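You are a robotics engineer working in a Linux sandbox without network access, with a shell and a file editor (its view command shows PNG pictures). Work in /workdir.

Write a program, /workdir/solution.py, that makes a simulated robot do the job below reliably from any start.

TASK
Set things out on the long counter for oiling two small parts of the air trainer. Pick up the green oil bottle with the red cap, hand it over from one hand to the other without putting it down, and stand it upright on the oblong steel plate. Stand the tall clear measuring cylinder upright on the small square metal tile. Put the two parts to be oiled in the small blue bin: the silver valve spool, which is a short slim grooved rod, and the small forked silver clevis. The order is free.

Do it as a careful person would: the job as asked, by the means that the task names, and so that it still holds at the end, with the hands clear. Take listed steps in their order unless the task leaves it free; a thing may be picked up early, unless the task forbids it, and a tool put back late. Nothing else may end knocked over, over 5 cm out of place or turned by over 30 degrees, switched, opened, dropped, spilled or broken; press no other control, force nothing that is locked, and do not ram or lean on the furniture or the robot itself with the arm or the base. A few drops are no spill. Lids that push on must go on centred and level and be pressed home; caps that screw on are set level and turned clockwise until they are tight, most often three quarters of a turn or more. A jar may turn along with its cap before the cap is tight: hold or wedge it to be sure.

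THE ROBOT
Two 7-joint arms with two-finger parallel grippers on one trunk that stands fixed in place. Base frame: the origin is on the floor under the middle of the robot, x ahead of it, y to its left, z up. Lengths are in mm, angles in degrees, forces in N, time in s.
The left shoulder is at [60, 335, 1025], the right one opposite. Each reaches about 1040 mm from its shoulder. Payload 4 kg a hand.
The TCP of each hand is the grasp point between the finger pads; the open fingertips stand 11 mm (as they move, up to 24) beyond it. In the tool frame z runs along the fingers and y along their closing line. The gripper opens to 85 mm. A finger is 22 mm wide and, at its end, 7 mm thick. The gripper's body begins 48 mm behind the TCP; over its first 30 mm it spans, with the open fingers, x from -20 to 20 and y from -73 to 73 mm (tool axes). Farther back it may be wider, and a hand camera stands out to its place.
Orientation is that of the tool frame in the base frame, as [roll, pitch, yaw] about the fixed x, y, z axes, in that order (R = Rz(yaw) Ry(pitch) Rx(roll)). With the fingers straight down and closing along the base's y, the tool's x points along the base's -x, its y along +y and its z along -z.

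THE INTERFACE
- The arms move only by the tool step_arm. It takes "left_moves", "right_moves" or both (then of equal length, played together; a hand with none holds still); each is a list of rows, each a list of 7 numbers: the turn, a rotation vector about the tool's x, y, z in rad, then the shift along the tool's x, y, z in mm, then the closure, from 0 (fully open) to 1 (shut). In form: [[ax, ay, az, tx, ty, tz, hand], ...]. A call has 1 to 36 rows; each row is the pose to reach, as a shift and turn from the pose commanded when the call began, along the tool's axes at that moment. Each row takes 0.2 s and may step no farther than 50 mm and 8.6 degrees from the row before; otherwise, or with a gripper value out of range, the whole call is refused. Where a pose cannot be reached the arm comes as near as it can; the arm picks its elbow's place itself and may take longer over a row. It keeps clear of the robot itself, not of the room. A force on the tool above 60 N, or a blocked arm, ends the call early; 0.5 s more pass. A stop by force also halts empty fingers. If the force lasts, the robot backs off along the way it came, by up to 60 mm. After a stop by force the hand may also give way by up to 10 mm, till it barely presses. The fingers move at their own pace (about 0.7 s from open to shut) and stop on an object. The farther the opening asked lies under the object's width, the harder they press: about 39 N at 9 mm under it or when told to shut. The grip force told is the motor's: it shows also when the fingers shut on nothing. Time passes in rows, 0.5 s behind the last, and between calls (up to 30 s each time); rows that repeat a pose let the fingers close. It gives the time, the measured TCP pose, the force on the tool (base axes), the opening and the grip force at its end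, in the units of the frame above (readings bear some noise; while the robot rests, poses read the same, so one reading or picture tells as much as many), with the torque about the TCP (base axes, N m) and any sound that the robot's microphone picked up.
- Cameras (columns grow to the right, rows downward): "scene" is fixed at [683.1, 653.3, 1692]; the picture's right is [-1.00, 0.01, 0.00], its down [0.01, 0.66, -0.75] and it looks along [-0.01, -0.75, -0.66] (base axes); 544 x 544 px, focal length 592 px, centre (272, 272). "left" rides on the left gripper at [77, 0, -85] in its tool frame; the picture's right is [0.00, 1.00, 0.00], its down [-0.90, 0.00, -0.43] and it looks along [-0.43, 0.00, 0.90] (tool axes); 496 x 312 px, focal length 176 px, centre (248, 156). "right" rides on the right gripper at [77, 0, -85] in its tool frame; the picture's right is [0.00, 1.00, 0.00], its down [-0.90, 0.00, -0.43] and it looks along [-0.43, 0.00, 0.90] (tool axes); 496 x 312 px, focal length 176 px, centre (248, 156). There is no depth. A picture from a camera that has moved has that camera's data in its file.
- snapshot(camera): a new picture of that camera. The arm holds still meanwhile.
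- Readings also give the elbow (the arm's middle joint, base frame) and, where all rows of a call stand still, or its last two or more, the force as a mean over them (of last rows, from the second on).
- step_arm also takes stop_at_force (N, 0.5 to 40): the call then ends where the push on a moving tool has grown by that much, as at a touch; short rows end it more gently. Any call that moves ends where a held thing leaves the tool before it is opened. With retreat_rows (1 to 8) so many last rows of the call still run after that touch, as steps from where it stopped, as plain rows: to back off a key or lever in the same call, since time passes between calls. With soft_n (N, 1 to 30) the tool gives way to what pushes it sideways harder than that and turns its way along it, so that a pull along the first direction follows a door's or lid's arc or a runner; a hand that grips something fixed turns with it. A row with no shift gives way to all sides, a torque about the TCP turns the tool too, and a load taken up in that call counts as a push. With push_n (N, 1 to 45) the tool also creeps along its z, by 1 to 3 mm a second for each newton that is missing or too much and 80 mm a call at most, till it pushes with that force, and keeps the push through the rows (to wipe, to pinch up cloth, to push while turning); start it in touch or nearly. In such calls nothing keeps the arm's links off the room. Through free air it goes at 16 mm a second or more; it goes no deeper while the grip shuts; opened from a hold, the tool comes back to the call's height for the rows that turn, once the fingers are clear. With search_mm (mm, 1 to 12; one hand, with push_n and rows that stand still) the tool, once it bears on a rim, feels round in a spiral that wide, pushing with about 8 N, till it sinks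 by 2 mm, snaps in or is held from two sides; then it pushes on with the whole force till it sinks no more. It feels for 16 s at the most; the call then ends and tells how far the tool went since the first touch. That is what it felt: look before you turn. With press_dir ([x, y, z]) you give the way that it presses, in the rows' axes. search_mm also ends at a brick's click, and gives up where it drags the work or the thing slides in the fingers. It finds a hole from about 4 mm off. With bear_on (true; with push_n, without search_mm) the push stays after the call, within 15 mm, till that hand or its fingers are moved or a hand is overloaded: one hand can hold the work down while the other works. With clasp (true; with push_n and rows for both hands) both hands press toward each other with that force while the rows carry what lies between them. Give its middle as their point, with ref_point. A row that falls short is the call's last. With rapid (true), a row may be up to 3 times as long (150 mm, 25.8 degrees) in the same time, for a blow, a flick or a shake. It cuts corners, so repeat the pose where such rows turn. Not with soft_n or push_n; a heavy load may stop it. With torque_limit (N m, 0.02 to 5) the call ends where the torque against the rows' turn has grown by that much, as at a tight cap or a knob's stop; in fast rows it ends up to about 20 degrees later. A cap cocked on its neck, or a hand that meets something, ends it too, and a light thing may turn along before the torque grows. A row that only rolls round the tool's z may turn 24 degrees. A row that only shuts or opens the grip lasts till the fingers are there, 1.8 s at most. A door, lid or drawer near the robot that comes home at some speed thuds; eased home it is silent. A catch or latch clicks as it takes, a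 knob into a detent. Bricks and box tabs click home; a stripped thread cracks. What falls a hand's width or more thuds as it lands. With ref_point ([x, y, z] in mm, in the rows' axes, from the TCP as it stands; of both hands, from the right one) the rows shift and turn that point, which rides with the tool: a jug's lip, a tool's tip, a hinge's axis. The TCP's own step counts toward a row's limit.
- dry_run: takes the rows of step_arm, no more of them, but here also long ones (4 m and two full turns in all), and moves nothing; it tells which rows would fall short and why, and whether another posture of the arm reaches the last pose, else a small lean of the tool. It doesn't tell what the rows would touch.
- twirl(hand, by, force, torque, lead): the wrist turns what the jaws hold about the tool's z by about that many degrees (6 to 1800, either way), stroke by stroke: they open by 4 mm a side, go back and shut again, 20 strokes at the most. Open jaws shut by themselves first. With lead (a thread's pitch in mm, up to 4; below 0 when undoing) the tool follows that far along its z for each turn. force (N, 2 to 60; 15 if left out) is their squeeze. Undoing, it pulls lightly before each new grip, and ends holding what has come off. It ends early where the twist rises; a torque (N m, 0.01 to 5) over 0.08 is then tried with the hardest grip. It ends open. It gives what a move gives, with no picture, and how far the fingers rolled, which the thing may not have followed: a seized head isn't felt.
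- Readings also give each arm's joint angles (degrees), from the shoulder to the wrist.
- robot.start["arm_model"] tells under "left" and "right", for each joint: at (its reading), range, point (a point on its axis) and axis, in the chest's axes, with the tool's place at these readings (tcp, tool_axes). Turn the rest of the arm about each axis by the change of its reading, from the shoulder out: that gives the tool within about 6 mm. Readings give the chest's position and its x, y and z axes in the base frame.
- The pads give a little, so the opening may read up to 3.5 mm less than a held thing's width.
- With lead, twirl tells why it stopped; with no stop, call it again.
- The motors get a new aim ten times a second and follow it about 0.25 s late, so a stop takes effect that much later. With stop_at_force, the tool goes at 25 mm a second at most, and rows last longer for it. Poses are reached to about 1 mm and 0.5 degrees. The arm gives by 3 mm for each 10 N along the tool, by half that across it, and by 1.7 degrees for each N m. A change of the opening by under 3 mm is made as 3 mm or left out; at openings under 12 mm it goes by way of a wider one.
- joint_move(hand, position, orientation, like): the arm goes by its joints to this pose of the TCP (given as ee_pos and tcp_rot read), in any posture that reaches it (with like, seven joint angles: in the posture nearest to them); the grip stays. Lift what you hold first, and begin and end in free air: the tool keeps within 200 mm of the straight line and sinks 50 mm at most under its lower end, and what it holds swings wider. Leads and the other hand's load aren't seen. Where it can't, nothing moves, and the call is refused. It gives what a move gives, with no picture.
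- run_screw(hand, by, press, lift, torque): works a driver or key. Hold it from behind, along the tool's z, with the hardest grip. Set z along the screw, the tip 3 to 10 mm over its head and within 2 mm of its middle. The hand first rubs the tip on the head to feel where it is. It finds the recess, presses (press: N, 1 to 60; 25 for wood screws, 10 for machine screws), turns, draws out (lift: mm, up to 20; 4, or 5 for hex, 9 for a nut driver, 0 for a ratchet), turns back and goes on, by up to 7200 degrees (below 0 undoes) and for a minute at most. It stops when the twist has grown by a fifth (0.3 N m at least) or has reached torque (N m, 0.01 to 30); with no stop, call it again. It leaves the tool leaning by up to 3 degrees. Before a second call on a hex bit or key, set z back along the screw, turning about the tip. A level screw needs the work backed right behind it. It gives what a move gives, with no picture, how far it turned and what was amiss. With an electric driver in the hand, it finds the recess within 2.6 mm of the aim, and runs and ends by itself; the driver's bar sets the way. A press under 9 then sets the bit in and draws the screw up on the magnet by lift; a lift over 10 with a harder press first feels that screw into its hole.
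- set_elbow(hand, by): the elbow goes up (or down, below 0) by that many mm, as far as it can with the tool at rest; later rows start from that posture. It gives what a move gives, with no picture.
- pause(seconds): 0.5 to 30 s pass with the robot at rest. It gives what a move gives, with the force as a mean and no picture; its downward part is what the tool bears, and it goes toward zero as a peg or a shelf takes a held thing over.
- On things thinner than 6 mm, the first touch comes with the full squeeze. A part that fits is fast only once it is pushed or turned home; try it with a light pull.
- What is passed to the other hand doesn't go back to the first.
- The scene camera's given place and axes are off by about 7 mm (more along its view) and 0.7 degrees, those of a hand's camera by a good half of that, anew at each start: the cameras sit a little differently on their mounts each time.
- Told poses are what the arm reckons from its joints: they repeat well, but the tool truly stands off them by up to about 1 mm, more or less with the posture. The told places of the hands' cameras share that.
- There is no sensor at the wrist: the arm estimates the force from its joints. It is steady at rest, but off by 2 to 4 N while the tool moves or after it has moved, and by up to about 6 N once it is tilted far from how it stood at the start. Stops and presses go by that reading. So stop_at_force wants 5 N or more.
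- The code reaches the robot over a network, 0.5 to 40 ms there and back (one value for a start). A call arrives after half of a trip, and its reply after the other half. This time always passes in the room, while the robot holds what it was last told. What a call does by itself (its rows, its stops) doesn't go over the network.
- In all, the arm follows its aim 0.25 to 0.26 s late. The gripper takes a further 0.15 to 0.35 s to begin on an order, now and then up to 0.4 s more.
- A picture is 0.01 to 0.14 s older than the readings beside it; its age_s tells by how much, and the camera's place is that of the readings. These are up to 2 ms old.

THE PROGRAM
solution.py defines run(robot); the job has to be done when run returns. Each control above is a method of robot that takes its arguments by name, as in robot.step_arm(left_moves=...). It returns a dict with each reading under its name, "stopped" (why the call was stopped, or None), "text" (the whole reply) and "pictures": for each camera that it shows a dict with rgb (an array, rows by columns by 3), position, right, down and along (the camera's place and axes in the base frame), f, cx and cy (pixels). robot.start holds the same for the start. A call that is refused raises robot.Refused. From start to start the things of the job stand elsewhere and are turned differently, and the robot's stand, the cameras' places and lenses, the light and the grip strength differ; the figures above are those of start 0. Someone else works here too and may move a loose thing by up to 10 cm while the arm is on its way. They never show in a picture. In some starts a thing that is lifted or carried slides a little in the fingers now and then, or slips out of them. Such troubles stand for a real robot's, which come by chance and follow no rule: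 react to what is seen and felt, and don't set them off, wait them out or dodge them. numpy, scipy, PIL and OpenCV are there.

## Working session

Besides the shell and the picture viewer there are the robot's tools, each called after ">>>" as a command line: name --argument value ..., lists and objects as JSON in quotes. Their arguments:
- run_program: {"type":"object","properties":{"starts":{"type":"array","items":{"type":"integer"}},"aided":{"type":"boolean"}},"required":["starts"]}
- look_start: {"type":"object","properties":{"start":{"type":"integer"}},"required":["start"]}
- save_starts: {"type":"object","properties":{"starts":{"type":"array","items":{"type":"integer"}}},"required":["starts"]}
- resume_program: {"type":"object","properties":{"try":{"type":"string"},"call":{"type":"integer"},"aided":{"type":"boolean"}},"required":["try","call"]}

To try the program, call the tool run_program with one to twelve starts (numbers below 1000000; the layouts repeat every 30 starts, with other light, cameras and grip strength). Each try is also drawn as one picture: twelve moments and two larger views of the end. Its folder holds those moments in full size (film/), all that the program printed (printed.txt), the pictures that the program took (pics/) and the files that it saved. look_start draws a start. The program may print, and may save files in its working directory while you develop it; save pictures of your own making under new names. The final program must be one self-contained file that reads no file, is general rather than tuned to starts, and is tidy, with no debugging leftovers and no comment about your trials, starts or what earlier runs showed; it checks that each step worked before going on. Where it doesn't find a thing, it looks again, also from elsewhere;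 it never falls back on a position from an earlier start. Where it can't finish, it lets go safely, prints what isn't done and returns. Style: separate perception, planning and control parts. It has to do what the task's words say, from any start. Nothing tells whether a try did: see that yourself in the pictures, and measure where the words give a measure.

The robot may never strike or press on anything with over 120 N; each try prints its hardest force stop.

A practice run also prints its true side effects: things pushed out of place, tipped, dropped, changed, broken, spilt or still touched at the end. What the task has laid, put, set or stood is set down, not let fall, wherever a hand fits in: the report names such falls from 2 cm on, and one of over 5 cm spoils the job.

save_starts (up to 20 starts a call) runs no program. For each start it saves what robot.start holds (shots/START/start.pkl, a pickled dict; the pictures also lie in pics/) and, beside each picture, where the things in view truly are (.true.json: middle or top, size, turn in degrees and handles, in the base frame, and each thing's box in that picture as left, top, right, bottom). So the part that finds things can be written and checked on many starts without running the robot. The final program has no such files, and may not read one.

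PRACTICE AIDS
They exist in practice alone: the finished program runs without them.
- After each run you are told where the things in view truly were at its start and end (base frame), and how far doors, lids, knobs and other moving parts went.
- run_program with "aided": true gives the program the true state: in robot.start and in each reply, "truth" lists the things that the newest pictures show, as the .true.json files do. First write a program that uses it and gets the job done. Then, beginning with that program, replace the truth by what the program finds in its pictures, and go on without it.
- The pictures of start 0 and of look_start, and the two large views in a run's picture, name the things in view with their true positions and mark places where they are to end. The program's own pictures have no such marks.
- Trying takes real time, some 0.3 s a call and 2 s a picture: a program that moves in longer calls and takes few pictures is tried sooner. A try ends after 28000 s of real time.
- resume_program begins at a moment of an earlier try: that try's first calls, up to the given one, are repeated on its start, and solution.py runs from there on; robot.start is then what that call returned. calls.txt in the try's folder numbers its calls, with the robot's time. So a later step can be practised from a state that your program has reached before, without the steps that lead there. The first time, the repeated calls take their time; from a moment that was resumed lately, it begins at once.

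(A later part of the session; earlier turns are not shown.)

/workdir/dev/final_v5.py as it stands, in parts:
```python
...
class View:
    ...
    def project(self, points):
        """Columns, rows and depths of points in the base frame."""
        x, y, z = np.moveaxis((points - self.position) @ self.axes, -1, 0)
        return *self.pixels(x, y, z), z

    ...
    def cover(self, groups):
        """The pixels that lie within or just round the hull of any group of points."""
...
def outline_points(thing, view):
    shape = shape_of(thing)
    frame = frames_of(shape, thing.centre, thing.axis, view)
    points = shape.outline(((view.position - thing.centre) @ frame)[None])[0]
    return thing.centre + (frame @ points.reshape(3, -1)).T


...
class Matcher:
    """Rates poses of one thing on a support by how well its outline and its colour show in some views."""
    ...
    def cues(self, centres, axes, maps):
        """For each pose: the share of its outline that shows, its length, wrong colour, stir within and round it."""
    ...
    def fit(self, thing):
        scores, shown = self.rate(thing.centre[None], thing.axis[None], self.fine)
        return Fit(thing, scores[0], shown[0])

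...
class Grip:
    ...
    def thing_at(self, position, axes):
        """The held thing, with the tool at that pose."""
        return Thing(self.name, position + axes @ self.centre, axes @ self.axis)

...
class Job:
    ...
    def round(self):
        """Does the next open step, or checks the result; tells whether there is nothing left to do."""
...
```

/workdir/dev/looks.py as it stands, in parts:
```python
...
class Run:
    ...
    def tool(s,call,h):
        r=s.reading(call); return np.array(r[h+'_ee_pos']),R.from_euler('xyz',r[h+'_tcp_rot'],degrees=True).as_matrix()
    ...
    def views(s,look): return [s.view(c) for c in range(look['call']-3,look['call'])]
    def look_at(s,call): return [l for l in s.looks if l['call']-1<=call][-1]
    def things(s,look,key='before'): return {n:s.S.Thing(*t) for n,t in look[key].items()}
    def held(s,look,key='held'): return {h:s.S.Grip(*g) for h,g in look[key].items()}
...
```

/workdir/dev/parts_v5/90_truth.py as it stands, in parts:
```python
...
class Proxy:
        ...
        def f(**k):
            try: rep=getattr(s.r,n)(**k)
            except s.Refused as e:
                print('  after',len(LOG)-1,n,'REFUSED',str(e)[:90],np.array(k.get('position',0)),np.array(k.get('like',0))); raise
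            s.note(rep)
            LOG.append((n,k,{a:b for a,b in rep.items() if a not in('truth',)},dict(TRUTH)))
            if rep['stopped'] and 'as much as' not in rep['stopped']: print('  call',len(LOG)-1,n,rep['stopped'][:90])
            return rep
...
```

```bash
cd /workdir/dev; cat parts/00_head.py parts/30_control.py
```

```text
"""Sets out the oil bottle, the measuring cylinder, the valve spool and the clevis.

Lengths are in mm and angles in degrees, in the base frame. A hand's pose is
[x, y, z, heading, pitch]: the fingers point along the heading, pitched below
the horizontal, and their closing line is level.
"""

from collections import namedtuple
from contextlib import suppress
from copy import copy
from dataclasses import dataclass, replace
from functools import cached_property
from itertools import combinations, permutations, product

import cv2
import numpy as np
from scipy.optimize import least_squares
from scipy.sparse.csgraph import dijkstra
from scipy.spatial.transform import Rotation

# --------------------------------------------------------------------------
# The things and the robot
# --------------------------------------------------------------------------

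COUNTER = 900.0
WORK_AREA = ((404, 1080), (-780, 440))
TRAINER_FRONT = 580.0
TRAINER_GAP = 92.0
BIN_FLOOR = 3.0
BIN_INSIDE = 52.5
FULL_OPENING = 85.0
HANDS = ("left", "right")
OTHER = {"left": "right", "right": "left"}
UP = np.array([0.0, 0.0, 1.0])

SIZES = {  # in the order in which they are looked for, the plainest first
    "bottle": (68, 68, 170),
    "bin": (120, 120, 50),
    "valve": (52, 36, 36),
    "supply": (126, 80, 75),
    "plate": (140, 70, 12),
    "tile": (64, 64, 9),
    "clevis": (51, 20, 20),
    "spool": (70, 16, 16),
    "cylinder": (50, 50, 170),
}
PROFILES = {  # (height, radius) of the two vessels
    "bottle": ((0, 34), (136, 34), (153, 14.3), (170, 14.3)),
    "cylinder": ((0, 22.7), (170, 25)),
}
PARTS = ("clevis", "spool")
WEIGHTS = {"bottle": 4.5, "cylinder": 1.5, "clevis": 1.0, "spool": 1.0}
GOALS = {"bottle": "plate", "cylinder": "tile", "clevis": "bin", "spool": "bin"}
SUPPORTS = {name: ("supply", "bin", "plate", "tile") for name in PARTS} | {name: ("plate", "tile") for name in PROFILES}


def level(heading):
    """The horizontal unit vector of a heading."""
    h = np.radians(heading)
    return np.stack([np.cos(h), np.sin(h), np.zeros_like(h)], -1)


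def heading_of(vector):
    return np.degrees(np.arctan2(vector[..., 1], vector[..., 0]))


def wrap(angle, period=360.0):
    return (angle + period / 2) % period - period / 2


def length(vectors):
    return np.linalg.norm(vectors, axis=-1)


def unit(vectors):
    return vectors / np.maximum(length(vectors), 1e-9)[..., None]


def grid(*ranges):
    return np.stack(np.meshgrid(*ranges, indexing="ij"), -1)


def turn_about(axis, degrees):
    k = np.cross(np.eye(3), axis)
    angle = np.radians(degrees)[..., None, None]
    return np.eye(3) + np.sin(angle) * k + (1 - np.cos(angle)) * (k @ k)


def tool_axes(heading, pitch):
    """The tool's axes as columns, with the camera on the upper side."""
    p = np.radians(pitch)[..., None]
    x = level(heading) * np.sin(p) + UP * np.cos(p)
    z = level(heading) * np.cos(p) - UP * np.sin(p)
    return np.stack([x, np.cross(z, x), z], -1)


def pose_of(position, axes):
    angles = heading_of(axes[..., 1]) + 90, np.degrees(np.arctan2(-axes[..., 2, 2], axes[..., 2, 0]))
    return np.concatenate([position, np.stack([wrap(angles[0]), angles[1]], -1)], -1)


def pose_change(start, goal):
    return np.concatenate([(goal - start)[..., :3], wrap((goal - start)[..., 3:])], -1)


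def radius_at(name, height):
    return np.interp(height, *zip(*PROFILES[name]))


@dataclass
class Thing:
    """A thing by its middle and its long axis.

    A vessel's axis points to its top; that of a part that stands on end lies across it.
    """

    name: str
    centre: np.ndarray
    axis: np.ndarray
    on_end: bool = False

    @property
    def yaw(self):
        return heading_of(self.axis)

    @property
    def standing(self):
        return self.name in PROFILES and self.axis[2] > 0.7

    @property
    def lying(self):
        return self.name in PROFILES and not self.standing

    @property
    def size(self):
        size = np.array(SIZES[self.name], float)
        return size[::-1] if self.lying or self.on_end else size

    @property
    def foot(self):
        return self.centre[2] - self.size[2] / 2

    @property
    def top(self):
        return self.centre[2] + self.size[2] / 2

    @property
    def seat(self):
        """The height at which other things rest on it or in it."""
        return self.foot + BIN_FLOOR if self.name == "bin" else self.top

    def gap_to(self, places):
        """How far places lie outside its outline, seen from above."""
        offsets = (places - self.centre) @ turn_about(UP, self.yaw)
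        if self.standing:
            return length(offsets[..., :2]) - self.size[0] / 2
        outside = abs(offsets[..., :2]) - self.size[:2] / 2
        return length(np.maximum(outside, 0)) + np.minimum(outside.max(-1), 0)


def upright(name, place, surface):
    """A vessel standing at a place on a surface of the given height."""
    return Thing(name, np.array([place[0], place[1], surface + SIZES[name][2] / 2]), UP)


def come_to_rest(thing, surface):
    """A thing as it rests on a surface once it is let go."""
    axis = UP if thing.name in PROFILES else level(thing.yaw)
    return replace(upright(thing.name, thing.centre, surface), axis=axis)


def support_of(thing, things):
    for name in SUPPORTS.get(thing.name, ()):
        if name in things and things[name].gap_to(thing.centre) < 0 and abs(things[name].seat - thing.foot) < 5:
            return name
    return "counter"


def trainer_side(things):
    """The trainer stands to the left of the supply box."""
    return things["supply"].centre[1] + TRAINER_GAP if "supply" in things else 300.0


# --------------------------------------------------------------------------
# Control: the arms
# --------------------------------------------------------------------------

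SQUEEZE = 11.0
SLACK_GRIP = 5.0
TOUCH_FORCE = 6.0
BUMP_FORCE = 12.0
MOST_ROWS = 36
REFUSED = "was refused a move"


class Setback(Exception):
    """A step didn't work out; the job gets the hands free, looks again and plans anew."""


class PoorHold(Setback):
    """A load sits so badly in the hand that it has to be put down and taken again."""


class Body:
    """The two arms: their readings, their loads and their elementary moves."""

    def __init__(self, robot):
        self.robot = robot
        self.reading = robot.start
        chest = np.array(robot.start["chest position"])
        self.arms = {hand: Arm(robot.start["arm_model"][hand], chest) for hand in HANDS}
        self.closure = dict.fromkeys(HANDS, 0.0)
        self.held = dict.fromkeys(HANDS)

    def joints(self, hand):
        return np.array(self.reading[f"{hand}_joint angles"])

    def opening(self, hand):
        return min(self.reading[f"{hand}_opening"], FULL_OPENING)

    def tool(self, hand):
        axes = Rotation.from_euler("xyz", self.reading[f"{hand}_tcp_rot"], degrees=True).as_matrix()
        return np.array(self.reading[f"{hand}_ee_pos"]), axes

    def pose(self, hand):
        return pose_of(*self.tool(hand))

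    def load(self, hand):
        return self.held[hand].thing_at(*self.tool(hand))

    def balls(self, hand, loaded=True):
        load = self.held[hand] if loaded else None
        return np.vstack(self.arms[hand].balls(self.joints(hand), self.opening(hand), load))

    def silhouette(self):
        """The balls of both arms without their loads."""
        return np.vstack([self.balls(hand, loaded=False) for hand in HANDS])

    def feels(self, hand, grip):
        """Whether the fingers stand as they do round that grip's thing. A small part won't stay in a slack grip."""
        slack = grip.name in PARTS and self.reading[f"{hand}_grasp_force"] < SLACK_GRIP
        return -6 < self.opening(hand) - grip.width < 5 and not slack

    def call(self, control, **arguments):
        """Runs a control and gives the reason why it stopped early, if it did."""
        try:
            self.reading = control(**arguments)
        except self.robot.Refused as refusal:
            return f"{REFUSED}: {refusal}"
        return self.reading["stopped"]

    def glide_through(self, hand, poses, feel=None):
        """Moves the tool through poses, one a row; with feel, only until it meets that force."""
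        for first in range(0, len(poses), MOST_ROWS):
            some, (position, axes) = poses[first:first + MOST_ROWS], self.tool(hand)
            turns = Rotation.from_matrix(axes.T @ tool_axes(some[:, 3], some[:, 4])).as_rotvec()
            rows = np.column_stack([turns, (some[:, :3] - position) @ axes, np.full(len(some), self.closure[hand])])
            options = {"stop_at_force": feel} if feel else {}
            stopped = self.call(self.robot.step_arm, **{f"{hand}_moves": rows.tolist()}, **options)
            if stopped:
                return stopped
        return None

    def glide(self, hand, pose, step=12.0, feel=None):
        start = self.pose(hand)
        return self.glide_through(hand, between(start, start + pose_change(start, pose), step), feel)

    def swing(self, hand, leg):
        angles = Rotation.from_matrix(leg.axes).as_euler("xyz", degrees=True)
        return self.call(self.robot.joint_move, hand=hand, position=leg.position.tolist(),
                         orientation=angles.tolist(), like=leg.joints.tolist())

    def set_opening(self, hand, opening):
        closure = float(np.clip(1 - opening / FULL_OPENING, 0, 1))
        if closure != self.closure[hand]:
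            self.closure[hand] = closure
            self.call(self.robot.step_arm, **{f"{hand}_moves": [[0, 0, 0, 0, 0, 0, closure]] * 3})


# --------------------------------------------------------------------------
# Control: the job
# --------------------------------------------------------------------------

LOOKOUTS = (
    {"left": ((430, 150, 1250, 0, 65), (670, 130, 1220, -8, 55), (560, 10, 1210, -65, 62)),
     "right": ((430, -430, 1250, 0, 65), (620, -470, 1230, -10, 50), (580, -230, 1210, 65, 62))},
    {"left": ((470, 260, 1150, -20, 75), (770, 200, 1150, -5, 55), (700, -40, 1150, -30, 55)),
     "right": ((450, -150, 1150, 25, 75), (760, -300, 1150, 0, 55), (560, -600, 1150, -25, 70))},
)
MOST_ROUNDS = 30
MOST_STAGES = 45
MOST_LEGS = 15
TRIES = 3
DEEPEST_SINK = 60.0
LEAST_LEAN = 2.5
POSTURE_TOLERANCE = 15.0


class Job:
    """Does the four transfers, looking before, during and after each step."""

    def __init__(self, robot):
        self.body = Body(robot)
        self.world = World(View("scene", robot.start["pictures"]["scene"], self.body.silhouette()))
        self.giver = None
        self.keeper = None
        self.failures = []
        self.ways_out = {}
        self.second_thoughts = 2

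    @property
    def planner(self):
        return Planner(self.body.arms, self.world.things, self.giver, self.keeper, self.failures)

    def space(self, hand, blind=False):
        return Space(self.body.arms[hand], self.world.things, self.body.balls(OTHER[hand]), blind)

    # Looking

    def snap(self, camera):
        picture = self.body.robot.snapshot(camera=camera)["pictures"][camera]
        return self.world.view(camera, picture, self.body.silhouette())

    def look(self, heeded=None):
        """Brings the things and the loads up to date, and tells whether a plan has to be made anew."""
        body, views = self.body, [self.snap(camera) for camera in CAMERAS]
        changed, loads = False, {}
        for hand, grip in body.held.items():
            if grip:
                loads[grip.name] = load = body.load(hand)
                if grip.name in PROFILES:
                    position, axes = body.tool(hand)
                    loads[grip.name] = seen = seen_in_hand(load, position, axes[:, 1], views, self.world.things)
                    if seen is not load:
                        body.held[hand], changed = grip.seen_as(seen, position, axes), True
        return self.world.update(views, loads, heeded) or changed

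    def survey(self):
        """Looks from several places for the things that aren't known, and from others if that isn't enough."""
        views = []
        for lookouts in LOOKOUTS:
            missing = [name for name in SIZES if name not in self.world.things]
            if not missing:
                return
            for hand in HANDS if self.world.things else ():
                with suppress(Setback):
                    self.park(hand)
            for hand in HANDS:
                self.body.set_opening(hand, FULL_OPENING)
                for pose in (*lookouts[hand], PARKED[hand]):
                    with suppress(Setback):
                        self.travel(hand, np.array(pose, float), blind=True)
                        views.append(self.snap(hand))
            views.append(self.snap("scene"))
            last = lookouts is LOOKOUTS[-1]
            names = [name for name in SIZES if name in missing or (last and name in BYSTANDERS)]
            self.world.find(names, views, choosy=not last)

    # Moving

    def check(self, hand, stopped=None):
        """Raises a setback if a hand has lost its load or a move was cut short."""
        for holder, grip in self.body.held.items():
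            if grip and not self.body.feels(holder, grip):
                self.body.held[holder] = None
                opening = FULL_OPENING if grip.name in PROFILES else grip.width + BIN_PLAY
                self.ways_out.setdefault(holder, (opening, raised(self.body.pose(holder), 130)))
                raise Setback(f"the {holder} hand has no hold of the {grip.name}")
        if stopped:
            raise Setback(f"the {hand} hand {stopped}")

    def travel(self, hand, pose, blind=False, watch=None):
        """Takes an empty hand to a pose through free air; calls watch at the halts on the way."""
        body, barred, legs = self.body, [], []
        for _ in range(MOST_LEGS):
            legs = legs or self.space(hand, blind).legs(body.joints(hand), pose, body.opening(hand), barred, watch)
            if not legs:
                break
            leg = legs.pop(0)
            stopped = body.swing(hand, leg)
            if stopped and stopped.startswith(REFUSED):
                barred, legs = [*barred, leg.bound_for], []
                continue
            self.check(hand, stopped)
            if not legs:
                return
            if watch and watch():
                legs = []
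        raise Setback(f"the {hand} hand has no free way")

    def park(self, hand):
        if length(pose_change(self.body.pose(hand), PARKED[hand])) > 10:
            self.travel(hand, PARKED[hand])

    def withdraw(self, hand):
        """Opens a hand and takes it out by the way that was noted for it."""
        if hand in self.ways_out:
            opening, pose = self.ways_out.pop(hand)
            self.body.held[hand] = None
            self.body.set_opening(hand, opening)
            if self.body.glide(hand, pose):
                self.body.glide(hand, pose, 4.0, BUMP_FORCE)

    def way(self, hand, aim, support):
        """The choice of aim that the load can be hauled to, and the poses on the way there."""
        grip, start = self.body.held[hand], self.body.pose(hand)
        for _ in range(2 * TRIES):
            choice = (support is None or support in self.world.things) and aim(grip, start)
            if not choice:
                break
            goal = grip.hovering(choice.pose)
            on_the_way_down = np.array([*goal[:2], np.clip(start[2], choice.pose[2], goal[2]), *goal[3:]])
            if length(pose_change(start, on_the_way_down)) < 4:
                return choice, ()
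            poses = self.space(hand).haul(self.body.joints(hand), start, goal, grip, support)
            if poses is not None:
                return choice, poses
            self.failures.append((hand, choice.pose))
        raise Setback(f"the {hand} hand has no free way for the {grip.name}")

    def carry(self, hand, aim, support=None, fussy=True):
        """Takes a load in stages to just over the pose that aim chooses, and gives that choice."""
        body, poses = self.body, None
        for _ in range(MOST_STAGES):
            if self.look(support) or poses is None:
                if fussy and body.held[hand].precarious:
                    raise PoorHold(f"the load has slid too far in the {hand} hand")
                choice, poses = self.way(hand, aim, support)
            if not len(poses):
                if support and not self.world.confirm(support):
                    raise Setback(f"the {support} isn't seen from close by")
                return choice
            stage, poses = np.split(poses, [self.space(hand).stage(poses, choice.grip)])
            expected = body.arms[hand].follow(body.joints(hand), stage[None])[0, -1]
            self.check(hand, body.glide_through(hand, stage))
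            if length((body.pose(hand) - stage[-1])[:3]) > 10:
                self.fail(choice, "falls short")
            if abs(body.joints(hand) - expected).max() > POSTURE_TOLERANCE:
                poses = None
        raise Setback(f"the {hand} hand doesn't get there")

    def fail(self, choice, how):
        self.failures.append((choice.hand, choice.pose))
        raise Setback(f"the {choice.hand} hand {how} with the {choice.grip.name}")

    # Skills

    def grasp(self, choice, locate):
        """Comes up to a thing, correcting by what locate gives after each look, and shuts the fingers on it."""
        body, hand, grip = self.body, choice.hand, choice.grip
        planned, door = locate(), backed_off(choice.pose, APPROACH)

        def aim():
            thing = locate()
            turn = 0 if thing.standing else wrap(thing.yaw - planned.yaw, 180)
            if length(thing.centre - planned.centre) > 9 or abs(turn) > 12:
                raise Setback(f"the {grip.name} isn't where it was")
            return grip.poses(thing.centre, choice.pose[3] + turn, choice.pose[4])

        def watch():
            changed = self.look()
            aim()
            return changed

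        body.set_opening(hand, grip.opening)
        try:
            self.travel(hand, door, watch=watch)
        except Setback:
            self.failures.append((hand, choice.pose))
            raise
        for distance in (35, 0):
            self.look()
            pose = backed_off(aim(), distance)
            if grip.name in self.world.things and not self.world.confirm(grip.name):
                raise Setback(f"the {grip.name} isn't seen from close by")
            self.ways_out[hand] = grip.opening, door
            body.glide(hand, pose, 8.0, BUMP_FORCE)
            self.check(hand)
            if length((body.pose(hand) - pose)[:3]) > 4:
                self.fail(choice, "can't get at its place")
        body.set_opening(hand, grip.width + 5)
        body.set_opening(hand, grip.width - SQUEEZE)
        if not body.feels(hand, grip):
            if body.opening(hand) < grip.width - SQUEEZE + 3:
                self.world.forget(grip.name)
            self.fail(choice, "has missed its grip")
        body.held[hand] = grip.holding(locate().centre, *body.tool(hand))

    def pick_up(self, choice):
        hand, name = choice.hand, choice.grip.name
        self.park(OTHER[hand])
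        self.grasp(choice, lambda: self.world.things[name])
        draw = self.planner.draw(hand, self.world.things[name])
        del self.world.things[name], self.ways_out[hand]
        pose = self.body.pose(hand) + draw
        if length(draw) > 0:
            self.check(hand, self.body.glide(hand, pose, 4.0))
        self.check(hand, self.body.glide(hand, raised(pose, choice.grip.lift), 7.0))

    def hand_over(self, take):
        """The giver offers the bottle over the counter, and lets go once the other hand holds it."""
        body, giver, receiver = self.body, take.hand, OTHER[take.hand]
        self.giver = giver
        meeting = self.planner.meeting(take, body.pose(giver))
        if not meeting:
            self.fail(take, "finds no place to meet the other")
        self.carry(giver, lambda grip, _: meeting.adapted_to(grip))
        choice = self.planner.take_over(receiver, body.held[giver], body.load(giver), body.balls(giver, loaded=False))
        if not choice:
            self.fail(meeting, "leaves the other no room")
        self.grasp(choice, lambda: body.load(giver))
        del self.ways_out[receiver]
        self.ways_out[giver] = FULL_OPENING, backed_off(body.pose(giver), APPROACH)
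        self.withdraw(giver)
        self.check(receiver)
        self.look()
        if body.load(receiver).foot < COUNTER + 3:
            raise Setback("the bottle has sunk onto the counter")
        self.keeper = receiver

    def set_down(self, choice):
        """Sinks a load until it rests, lets go and backs off."""
        body, hand, pose = self.body, choice.hand, choice.pose.copy()
        surface = pose[2] - choice.grip.hang(pose[4])
        for _ in range(TRIES):
            before = body.pose(hand)[2]
            if before < pose[2] + 12 or not body.glide(hand, raised(pose, 11), 4.0, TOUCH_FORCE):
                body.glide(hand, raised(pose, -DEEPEST_SINK), 1.0, TOUCH_FORCE)
            self.check(hand)
            height = body.pose(hand)[2]
            if height > pose[2] + 4:
                self.look()
                if abs(body.held[hand].upright_pitch - pose[4]) > LEAST_LEAN:
                    raise Setback(f"the {choice.grip.name} has come to lean in the {hand} hand")
                pose[2] = surface + body.held[hand].hang(pose[4])
            borne_again = height > before - 1.5
            if height < pose[2] + (LEAST_SLIDE + 3 if borne_again else 4):
                return self.release(hand, surface, choice.grip.opening, backed_off(body.pose(hand), APPROACH))
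        return self.fail(choice, "meets something on the way down")

    def release(self, hand, surface, opening, way_out):
        load = self.body.load(hand)
        self.ways_out[hand] = opening, way_out
        self.withdraw(hand)
        self.world.things[load.name] = come_to_rest(load, surface)
        self.look()
        self.world.confirm(load.name)

    def stand_on_goal(self, hand):
        goal = GOALS[self.body.held[hand].name]
        self.set_down(self.carry(hand, lambda grip, start: self.planner.onto_goal(hand, grip, start[3]), goal))

    def lay_in_bin(self, hand):
        body, box = self.body, self.world.things.get("bin")

        def aim(grip, start):
            centre = body.load(hand).centre
            if self.world.things["bin"] is not box and self.world.things["bin"].gap_to(centre) > -10:
                body.held[hand] = grip.holding(centre - LEAST_SLIDE * UP, *body.tool(hand))
                raise PoorHold(f"the bin has moved, so the {grip.name} may hang lower than reckoned")
            return self.planner.into_bin(hand, grip, start[3])

        choice = self.carry(hand, aim, "bin")
        body.glide(hand, raised(choice.pose, -1), 3.0, TOUCH_FORCE)
        self.check(hand)
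        floor = self.world.things["bin"].seat
        if body.pose(hand)[2] > max(choice.pose[2] + 4, floor + choice.grip.hang(choice.pose[4]) + 17):
            body.glide(hand, choice.grip.hovering(choice.pose), 8.0)
            self.fail(choice, "meets something in the bin")
        self.release(hand, floor, choice.grip.width + BIN_PLAY, raised(choice.pose, OVER_BIN))

    def put_aside(self, hand, place=None):
        """Leaves a load on bare counter: at a place, or as near as can be."""
        def aim(grip, start):
            planner = self.planner
            return planner.stand(hand, grip, place, start[3]) if place else planner.put_aside(hand, grip, start)

        self.set_down(self.carry(hand, aim, fussy=False))

    def insist(self, hand, action, *arguments):
        """Does something with a load, and again after a setback while the hand still holds it."""
        for tries_left in reversed(range(TRIES)):
            try:
                return action(*arguments)
            except Setback as setback:
                if isinstance(setback, PoorHold) or not (tries_left and self.body.held[hand]):
                    raise
                print(f"Trying again: {setback}.")
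                self.withdraw(OTHER[hand])

    def transfer(self, choice):
        hand, name = choice.hand, choice.grip.name
        self.pick_up(choice)
        if choice.aside:
            return self.put_aside(hand, choice.aside if choice.aside.standing else None)
        if choice.leave.hand != hand:
            self.insist(hand, self.hand_over, choice)
            self.park(hand)
            hand = OTHER[hand]
        return self.insist(hand, self.lay_in_bin if name in PARTS else self.stand_on_goal, hand)

    # The whole

    def undone(self):
        things = self.world.things
        return [name for name in GOALS if not in_place(name, things) or (name == "bottle" and not self.keeper)]

    def get_free(self):
        """Leaves any load in a safe place and takes both hands out from among the things."""
        for hand in list(self.ways_out):
            self.withdraw(hand)
        for hand in HANDS:
            if self.body.held[hand]:
                try:
                    self.park(OTHER[hand])
                    self.insist(hand, self.put_aside, hand)
                except Setback:
                    self.let_down(hand)

    def let_down(self, hand):
        """Sinks a load straight down until it meets something, and lets go there."""
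        body = self.body
        if body.held[hand]:
            pose = body.pose(hand)
            pose[2] = COUNTER + body.held[hand].hang(pose[4]) - 10
            body.glide(hand, pose, 2.0, TOUCH_FORCE)
            self.ways_out[hand] = body.held[hand].opening, backed_off(body.pose(hand), APPROACH)
        self.withdraw(hand)

    def round(self):
        """Does the next open step, or checks the result; tells whether there is nothing left to do."""
        if any(name not in self.world.things for name in (*GOALS, *GOALS.values())):
            self.survey()
        names = [name for name in self.undone() if {name, GOALS[name]} <= set(self.world.things)]
        choice = names and self.planner.next_take(names)
        if choice:
            self.transfer(choice)
            return False
        undone = self.undone()
        for hand in HANDS:
            self.park(hand)
        self.look()
        for name in GOALS:
            self.world.confirm(name)
        if undone and self.second_thoughts:
            self.second_thoughts -= 1
            for name in undone:
                self.world.forget(name)
            return False
        return self.undone() == undone

    def do(self):
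        for _ in range(MOST_ROUNDS):
            try:
                if self.round():
                    break
            except Setback as setback:
                print(f"Planning anew: {setback}.")
                self.get_free()
                self.look()


def run(robot):
    job = Job(robot)
    try:
        job.do()
    except Exception as error:
        print(f"Giving up: {error!r}.")
        for hand in HANDS:
            job.let_down(hand)
    for name in job.undone():
        print(f"Not done: the {name} isn't known to be set out on or in the {GOALS[name]}.")
```

```bash
cd /workdir/dev; export OMP_NUM_THREADS=1 OPENBLAS_NUM_THREADS=1; cat t_replay2.py; cat show.py | head -40; cat > t_602.py <<'E'
import importlib,sys,pickle,numpy as np,cv2
import show
from looks import Run
import importlib.util
def load(path,name):
    sp=importlib.util.spec_from_file_location(name,path); m=importlib.util.module_from_spec(sp); sys.modules[name]=m; sp.loader.exec_module(m); return m
S=load('/workdir/dev/final_v5.py','S5')
r=Run(S,'056_start602')
ims=[]
for call in (172,177,182):
    lk=r.look_at(call); vs=r.views(lk); print(lk['call'])
    b,a=r.things(lk,'before'),r.things(lk,'after')
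    row=[]
    for v in vs:
        im=np.uint8(v.rgb).copy(); im[~v.free]//=2
        for t,c in ((b['plate'],(0,255,0)),(a['plate'],(255,0,0))):
            u,w,d=v.project(S.outline_points(t,v))
            for x,y,z in zip(u,w,d):
                if z>0: cv2.circle(im,(int(round(x)),int(round(y))),1,c,-1)
        h=544; im=cv2.resize(im,(int(im.shape[1]*h/im.shape[0]),h)); row.append(im)
    ims.append(np.hstack(row))
cv2.imwrite('m0.png',np.vstack(ims)[...,::-1])
print([l['call'] for l in r.looks])
E
python3 t_602.py
```

```text
"""replays looks through the tracker for the spool on a support: false alarms with true beliefs; recall with displaced beliefs"""
import looks,sys,glob,os,pickle,time,numpy as np,importlib.util,cv2,build
cv2.setNumThreads(1)
def mod(p):
    sp=importlib.util.spec_from_file_location('m'+os.path.basename(p)[:-3],p); m=importlib.util.module_from_spec(sp); sys.modules[sp.name]=m; sp.loader.exec_module(m); return m
build.module(); MODS={'old':mod('final_v4.py'),'new':mod('_sol.py')}
def one(run):
  out=[]
  for key,S in MODS.items():
    R=looks.Run(S,run); rng=np.random.default_rng(0); n='spool'
    v=S.View('scene',R.L[0][2]['pictures']['scene'],np.vstack([R.balls(0,h) for h in S.HANDS])); v.remount(R.mounts['scene']); W=S.World(v); W.first_places={m:t.centre for m,t in R.things(R.looks[0]).items()}
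    for li,lk in enumerate(R.looks):
        call=lk['call']-1; fresh=R.truth(call,3); held=R.held(lk,'held_after'); things=R.things(lk,'after')
        if n not in fresh or n not in things or S.support_of(fresh[n],things)!='supply': continue
        t=fresh[n]; near=min(S.length(R.tool(call,h)[0]-t.centre) for h in S.HANDS)
        if near>190 and li%5: continue
        V=R.views(lk); loads={g.name:g.thing_at(*R.tool(call,h)) for h,g in held.items()}
        W.things={**things,n:S.Thing(n,t.centre+2.5*S.level(rng.uniform(0,360)),S.level(t.yaw+rng.uniform(-4,4)))}; W.follow(n,V,loads)
        out.append(dict(key=key,kind='stay',run=run,call=call,d=S.length(W.things[n].centre-t.centre),a=abs(S.wrap(W.things[n].yaw-t.yaw,180)),gone=bool(W.gone[n]),near=near))
        for k in range(30):
            dist=rng.uniform(15,60); c=t.centre+dist*S.level(rng.uniform(0,360))
            if things['supply'].gap_to(c)<-8:
                W.things={**things,n:S.Thing(n,c,S.level(t.yaw+rng.uniform(-15,15)))}; W.follow(n,V,loads)
                out.append(dict(key=key,kind='move',run=run,call=call,d=S.length(W.things[n].centre-t.centre),went=S.length(W.things[n].centre-c),dist=dist,gone=bool(W.gone[n]),near=near)); break
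  return out
def report(D):
    for key in MODS:
        for lo,hi in((0,190),(190,1e9)):
            A=[r for r in D if r['key']==key and r['kind']=='stay' and lo<r['near']<=hi]
            print(key,lo,len(A),'err med/90/max',np.round(np.percentile([r['d'] for r in A],[50,90,100]),1),np.round(np.percentile([r['a'] for r in A],[50,90,100]),1),'false moves',[(r['run'][-3:],r['call'],round(r['d'])) for r in A if r['d']>6],'false gone',[(r['run'][-3:],r['call']) for r in A if r['gone']])
            M=[r for r in D if r['key']==key and r['kind']=='move' and lo<r['near']<=hi]
            print('     ',len(M),'found',sum(r['d']<7 for r in M),'gone',sum(r['d']>=7 and r['gone'] for r in M),'wrong jump',sum(r['d']>=7 and r['went']>20 for r in M),'missed',sum(r['d']>=7 and not r['gone'] for r in M))
if __name__=='__main__':
    from multiprocessing import Pool
    runs=[os.path.basename(r) for a in sys.argv[1:] for r in sorted(glob.glob('/workdir/runs/'+a))]
    with Pool(2) as p: D=sum(p.map(one,runs,1),[])
    pickle.dump(D,open('/tmp/replay.pkl','wb')); report(D)
import pickle,sys,glob,numpy as np
np.set_printoptions(precision=1,suppress=True,linewidth=200)
def log(run): return pickle.load(open(glob.glob(f'/workdir/runs/{run}*/log.pkl')[0],'rb'))
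if __name__=='__main__':
    L=log(sys.argv[1]); a,b=int(sys.argv[2]),int(sys.argv[3]); thing=sys.argv[4] if len(sys.argv)>4 else None
    for i in range(a,min(b+1,len(L))):
        n,k,r,T=L[i][:4]
        tr=f" | {np.array(T[thing]['centre'])} y{T[thing]['yaw']:.0f} t{T[thing]['tilt']} age{i-T[thing]['call']}" if thing in T else ''
        if n=='snapshot': print(i,'snap',k['camera'],tr); continue
        h=k.get('hand') or ('left' if 'left_moves' in k else 'right')
        if h+'_ee_pos' not in r: print(i,n); continue
        print(i,n[:5],h[0],'t%.0f'%r['t'],np.array(r[h+'_ee_pos']),np.array(r[h+'_tcp_rot'])[1:],'F',np.array(r[h+'_contact_force']),'o',r[h+'_opening'],r[h+'_grasp_force'],(r['stopped'] or '')[:70],tr)
171
175
183
[40, 44, 48, 55, 59, 63, 67, 71, 75, 79, 83, 87, 94, 102, 106, 110, 114, 118, 125, 129, 133, 137, 141, 145, 149, 153, 161, 167, 171, 175, 179, 183, 186, 189, 192, 197, 201, 206, 209, 233, 237, 241, 245, 252, 256, 260, 264, 271, 278, 282, 286, 290, 297, 301, 305, 309, 313, 317, 321, 325, 329, 333, 339, 344, 348, 352, 359, 363, 367, 371, 375, 379, 383, 387, 391, 395, 401, 406, 428, 448]
```

View /workdir/dev/m0.png

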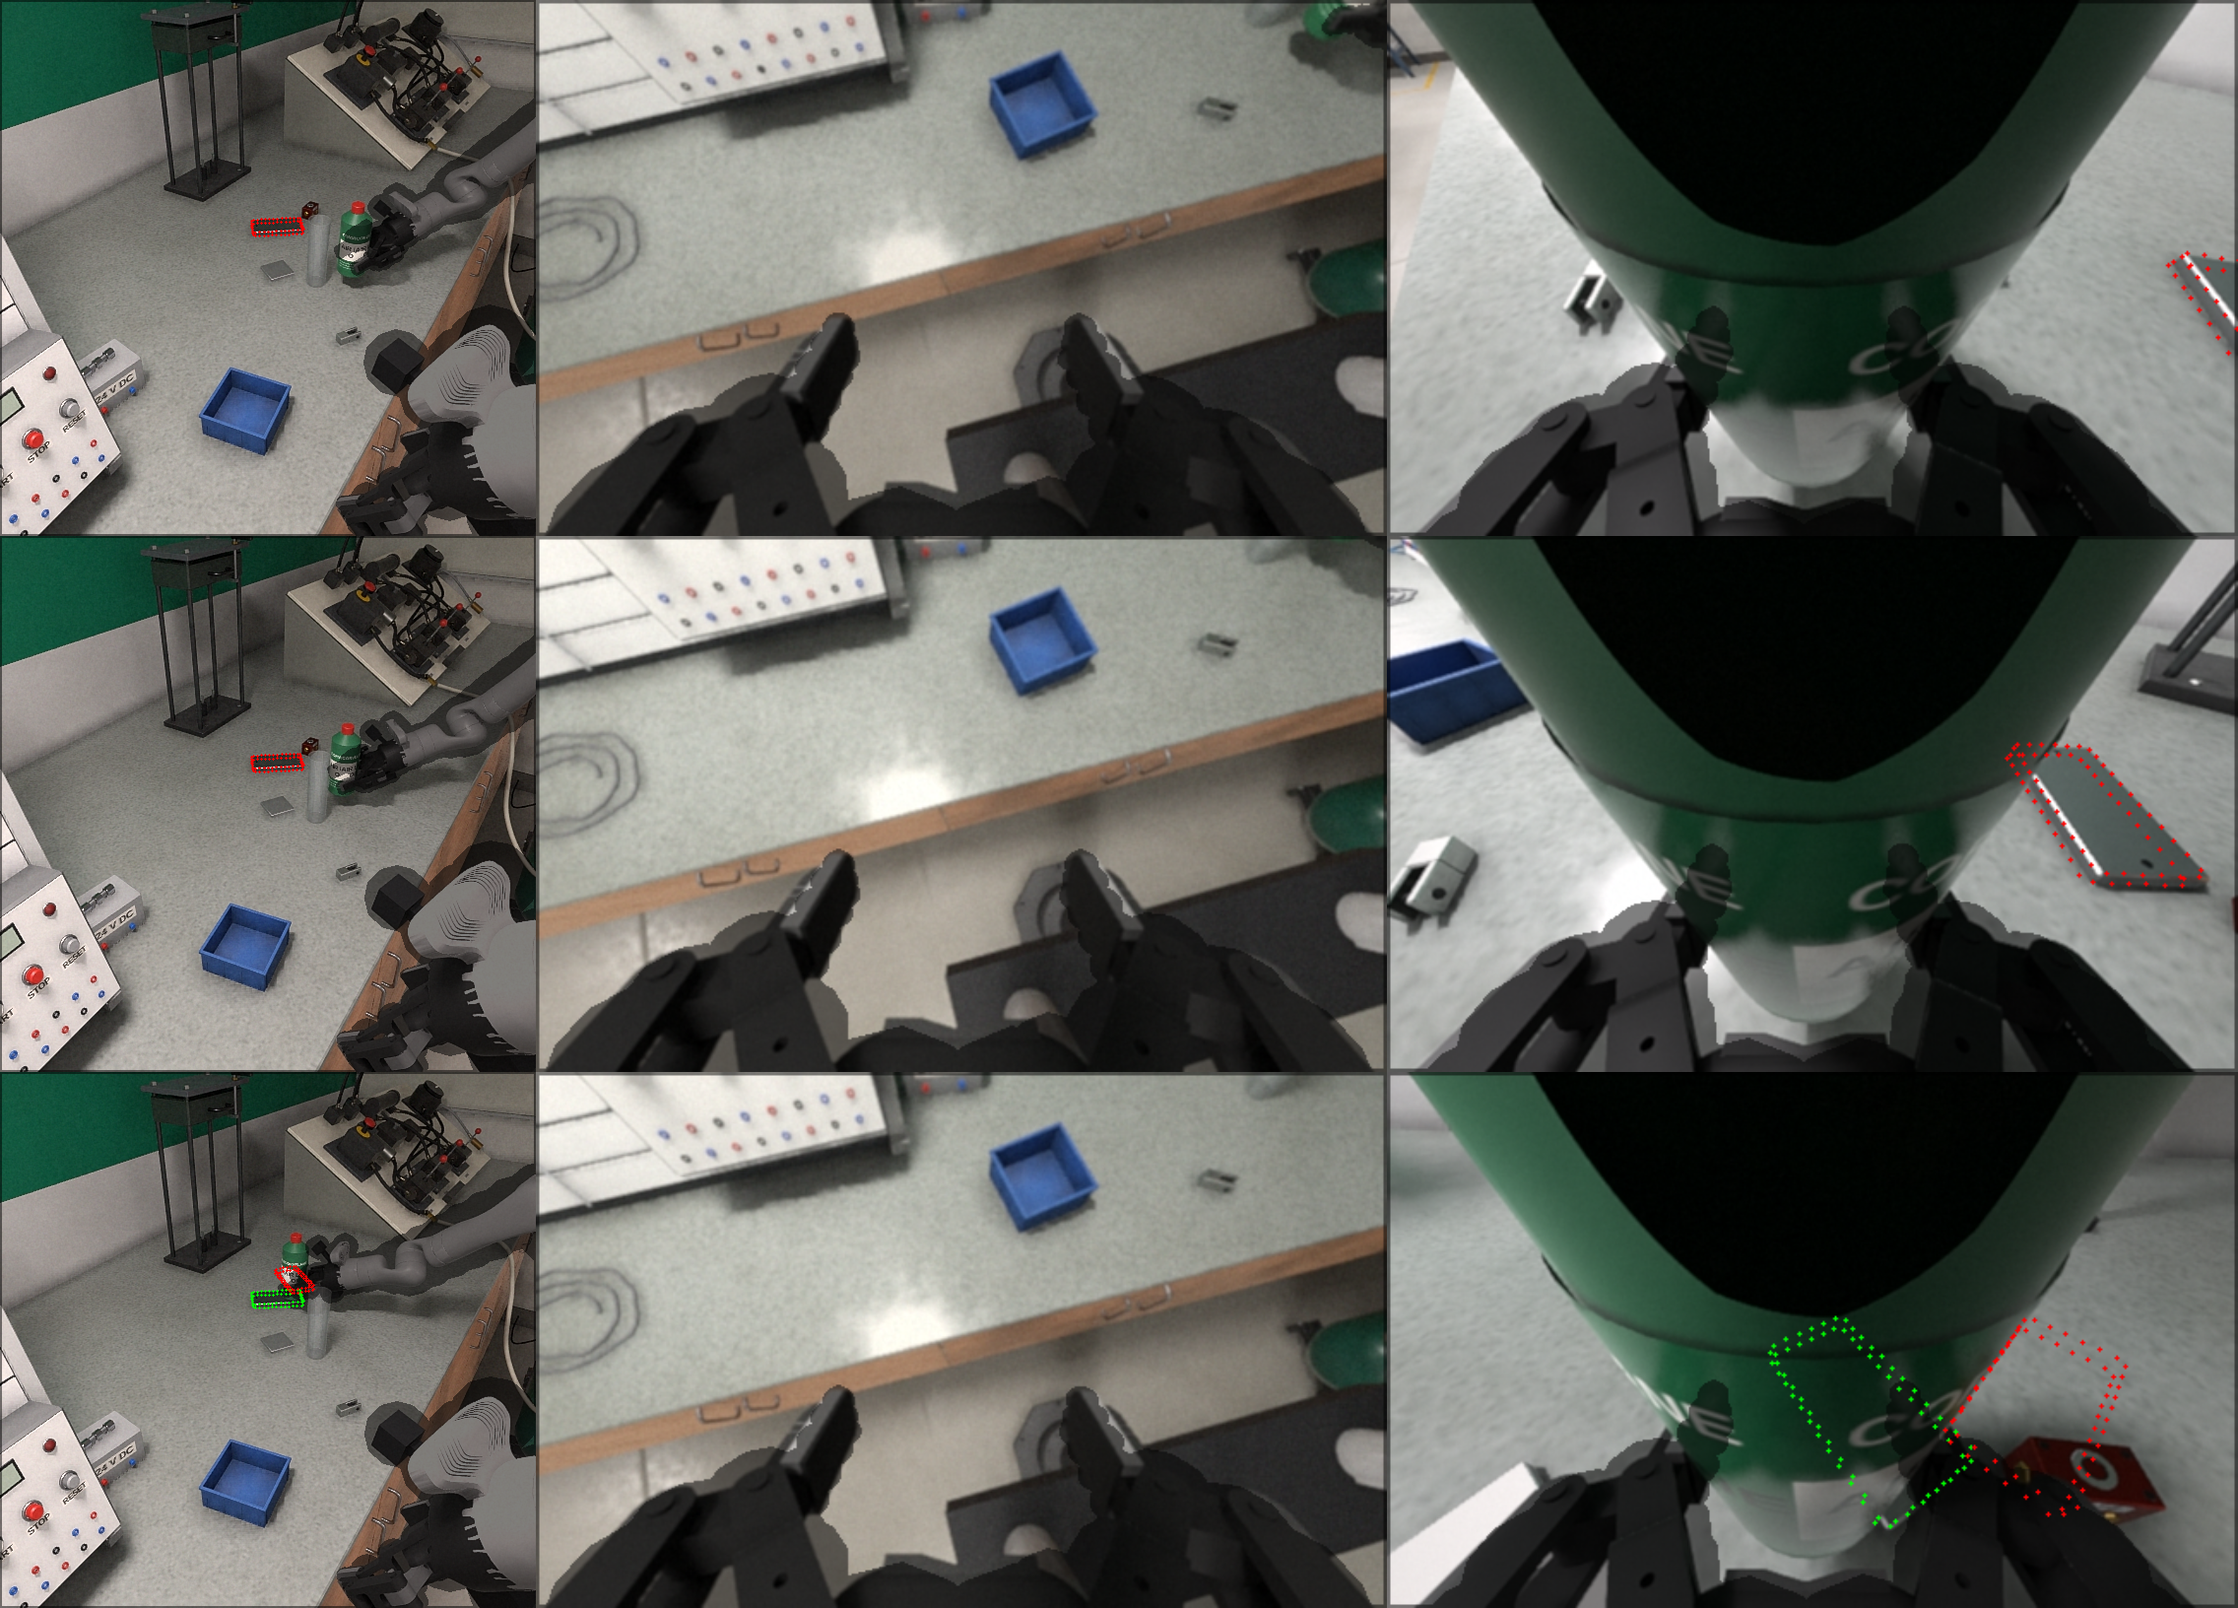

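```bash
cd /workdir/dev; export OMP_NUM_THREADS=1 OPENBLAS_NUM_THREADS=1; cat > t_602b.py <<'E'
import sys,pickle,numpy as np,cv2,importlib.util
import show
from looks import Run
def load(path,name):
    sp=importlib.util.spec_from_file_location(name,path); m=importlib.util.module_from_spec(sp); sys.modules[name]=m; sp.loader.exec_module(m); return m
S=load('/workdir/dev/final_v5.py','S5')
r=Run(S,'056_start602')
for lk in r.looks:
    call=lk['call']-1
    if not 140<call<210: continue
    vs=r.views(lk); b,a=r.things(lk,'before'),r.things(lk,'after'); held=r.held(lk,'held_after')
    loads={g.name:g.thing_at(*r.tool(call,h)) for h,g in held.items()}
    t=r.things(r.looks[0])['plate']; others={**b,**loads}
    s=''
    for th in (t,a['plate']):
      for sub in (vs,vs[:1],vs[1:2],vs[2:]):
        m=S.Matcher(th,sub,others,'counter'); f=m.fit(th); c=m.cues(th.centre[None],th.axis[None],m.fine)
        s+=f' [{f.score:.2f} {f.shown:.0f} o{c[0][0]:.2f} w{c[3][0]:.2f}]'
      s+=' |'
    print(call,s)
lk=r.look_at(182); vs=r.views(lk); call=182; held=r.held(lk,'held_after'); loads={g.name:g.thing_at(*r.tool(call,h)) for h,g in held.items()}
v=vs[2]; im=np.uint8(v.rgb).copy(); m=v.free&~v.cover([S.outline_points(loads['bottle'],v)]); im[~m]//=3
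v=vs[0]; u,w,_=v.project(t.centre); crop=np.uint8(v.rgb)[int(w)-30:int(w)+30,int(u)-45:int(u)+45]
cv2.imwrite('m0.png',np.vstack([cv2.resize(im,(992,624)),cv2.resize(crop,(992,660),interpolation=cv2.INTER_NEAREST)])[...,::-1])
E
python3 t_602b.py
```

```text
144  [0.24 280 o0.51 w0.54] [0.22 179 o0.54 w0.59] [0.02 4 o0.03 w0.29] [0.17 98 o0.27 w0.38] | [0.25 261 o0.58 w0.57] [0.20 181 o0.53 w0.62] [0.04 6 o0.07 w0.39] [0.25 73 o0.41 w0.40] |
148  [0.25 176 o0.55 w0.55] [0.25 176 o0.55 w0.55] [0.00 0 o0.00 w0.20] [0.00 0 o0.00 w0.20] | [0.23 181 o0.53 w0.58] [0.23 180 o0.53 w0.58] [0.01 1 o0.01 w0.22] [0.00 0 o0.00 w0.20] |
152  [0.23 165 o0.52 w0.56] [0.23 165 o0.52 w0.56] [0.00 0 o0.00 w0.20] [0.00 0 o0.00 w0.20] | [0.22 170 o0.54 w0.59] [0.22 170 o0.54 w0.59] [0.00 0 o0.00 w0.20] [0.00 0 o0.00 w0.20] |
160  [0.22 196 o0.52 w0.57] [0.23 165 o0.52 w0.55] [0.08 31 o0.17 w0.56] [0.00 0 o0.00 w0.20] | [0.22 201 o0.56 w0.61] [0.22 170 o0.55 w0.59] [0.10 31 o0.24 w0.58] [0.00 0 o0.00 w0.20] |
166  [0.22 165 o0.52 w0.57] [0.22 165 o0.52 w0.57] [0.00 0 o0.00 w0.20] [0.00 0 o0.00 w0.20] | [0.22 170 o0.54 w0.59] [0.22 170 o0.54 w0.59] [0.00 0 o0.00 w0.20] [0.00 0 o0.00 w0.20] |
170  [0.23 182 o0.55 w0.58] [0.22 165 o0.52 w0.59] [0.00 0 o0.00 w0.20] [0.16 18 o0.20 w0.18] | [0.21 199 o0.55 w0.61] [0.21 170 o0.55 w0.62] [0.00 0 o0.00 w0.20] [0.14 29 o0.18 w0.26] |
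174  [0.35 535 o0.55 w0.36] [0.22 165 o0.52 w0.57] [0.00 0 o0.00 w0.20] [0.42 370 o0.49 w0.14] | [0.38 530 o0.61 w0.38] [0.22 170 o0.54 w0.59] [0.00 0 o0.00 w0.20] [0.47 360 o0.56 w0.16] |
178  [0.23 250 o0.49 w0.53] [0.22 164 o0.52 w0.58] [0.00 0 o0.00 w0.20] [0.19 86 o0.24 w0.22] | [0.24 221 o0.55 w0.57] [0.21 165 o0.53 w0.61] [0.00 0 o0.00 w0.20] [0.25 57 o0.30 w0.18] |
182  [0.17 119 o0.41 w0.58] [0.17 119 o0.41 w0.58] [0.00 0 o0.00 w0.20] [0.00 0 o0.00 w0.20] | [0.50 226 o0.54 w0.07] [0.00 0 o0.00 w0.20] [0.00 0 o0.00 w0.20] [0.50 226 o0.54 w0.07] |
185  [0.17 119 o0.42 w0.59] [0.17 119 o0.42 w0.59] [0.00 0 o0.00 w0.20] [0.00 0 o0.00 w0.20] | [0.41 225 o0.45 w0.08] [0.00 0 o0.00 w0.20] [0.00 0 o0.00 w0.20] [0.41 225 o0.45 w0.08] |
188  [0.15 119 o0.43 w0.64] [0.15 119 o0.43 w0.64] [0.00 0 o0.00 w0.20] [0.00 0 o0.00 w0.20] | [0.42 225 o0.46 w0.07] [0.00 0 o0.00 w0.20] [0.00 0 o0.00 w0.20] [0.42 225 o0.46 w0.07] |
191  [0.17 119 o0.42 w0.60] [0.17 119 o0.42 w0.60] [0.00 0 o0.00 w0.20] [0.00 0 o0.00 w0.20] | [0.44 225 o0.47 w0.07] [0.00 0 o0.00 w0.20] [0.00 0 o0.00 w0.20] [0.44 225 o0.47 w0.07] |
196  [0.15 54 o0.33 w0.56] [0.15 54 o0.33 w0.56] [0.00 0 o0.00 w0.20] [0.00 0 o0.00 w0.20] | [0.49 278 o0.53 w0.06] [0.00 0 o0.00 w0.20] [0.00 0 o0.00 w0.20] [0.49 278 o0.53 w0.06] |
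200  [0.14 54 o0.33 w0.58] [0.14 54 o0.33 w0.58] [0.00 0 o0.00 w0.20] [0.00 0 o0.00 w0.20] | [0.45 272 o0.47 w0.05] [0.00 0 o0.00 w0.20] [0.00 0 o0.00 w0.20] [0.45 272 o0.47 w0.05] |
205  [0.22 129 o0.39 w0.43] [0.14 54 o0.33 w0.57] [0.00 0 o0.00 w0.20] [0.22 75 o0.26 w0.17] | [0.27 286 o0.31 w0.13] [-0.00 2 o-0.00 w0.20] [0.00 0 o0.00 w0.20] [0.27 284 o0.31 w0.13] |
208  [0.09 539 o0.23 w0.62] [0.11 165 o0.40 w0.73] [0.00 0 o0.00 w0.20] [0.05 374 o0.11 w0.48] | [0.20 351 o0.25 w0.21] [0.01 66 o0.02 w0.36] [0.00 0 o0.00 w0.20] [0.26 285 o0.29 w0.11] |
```

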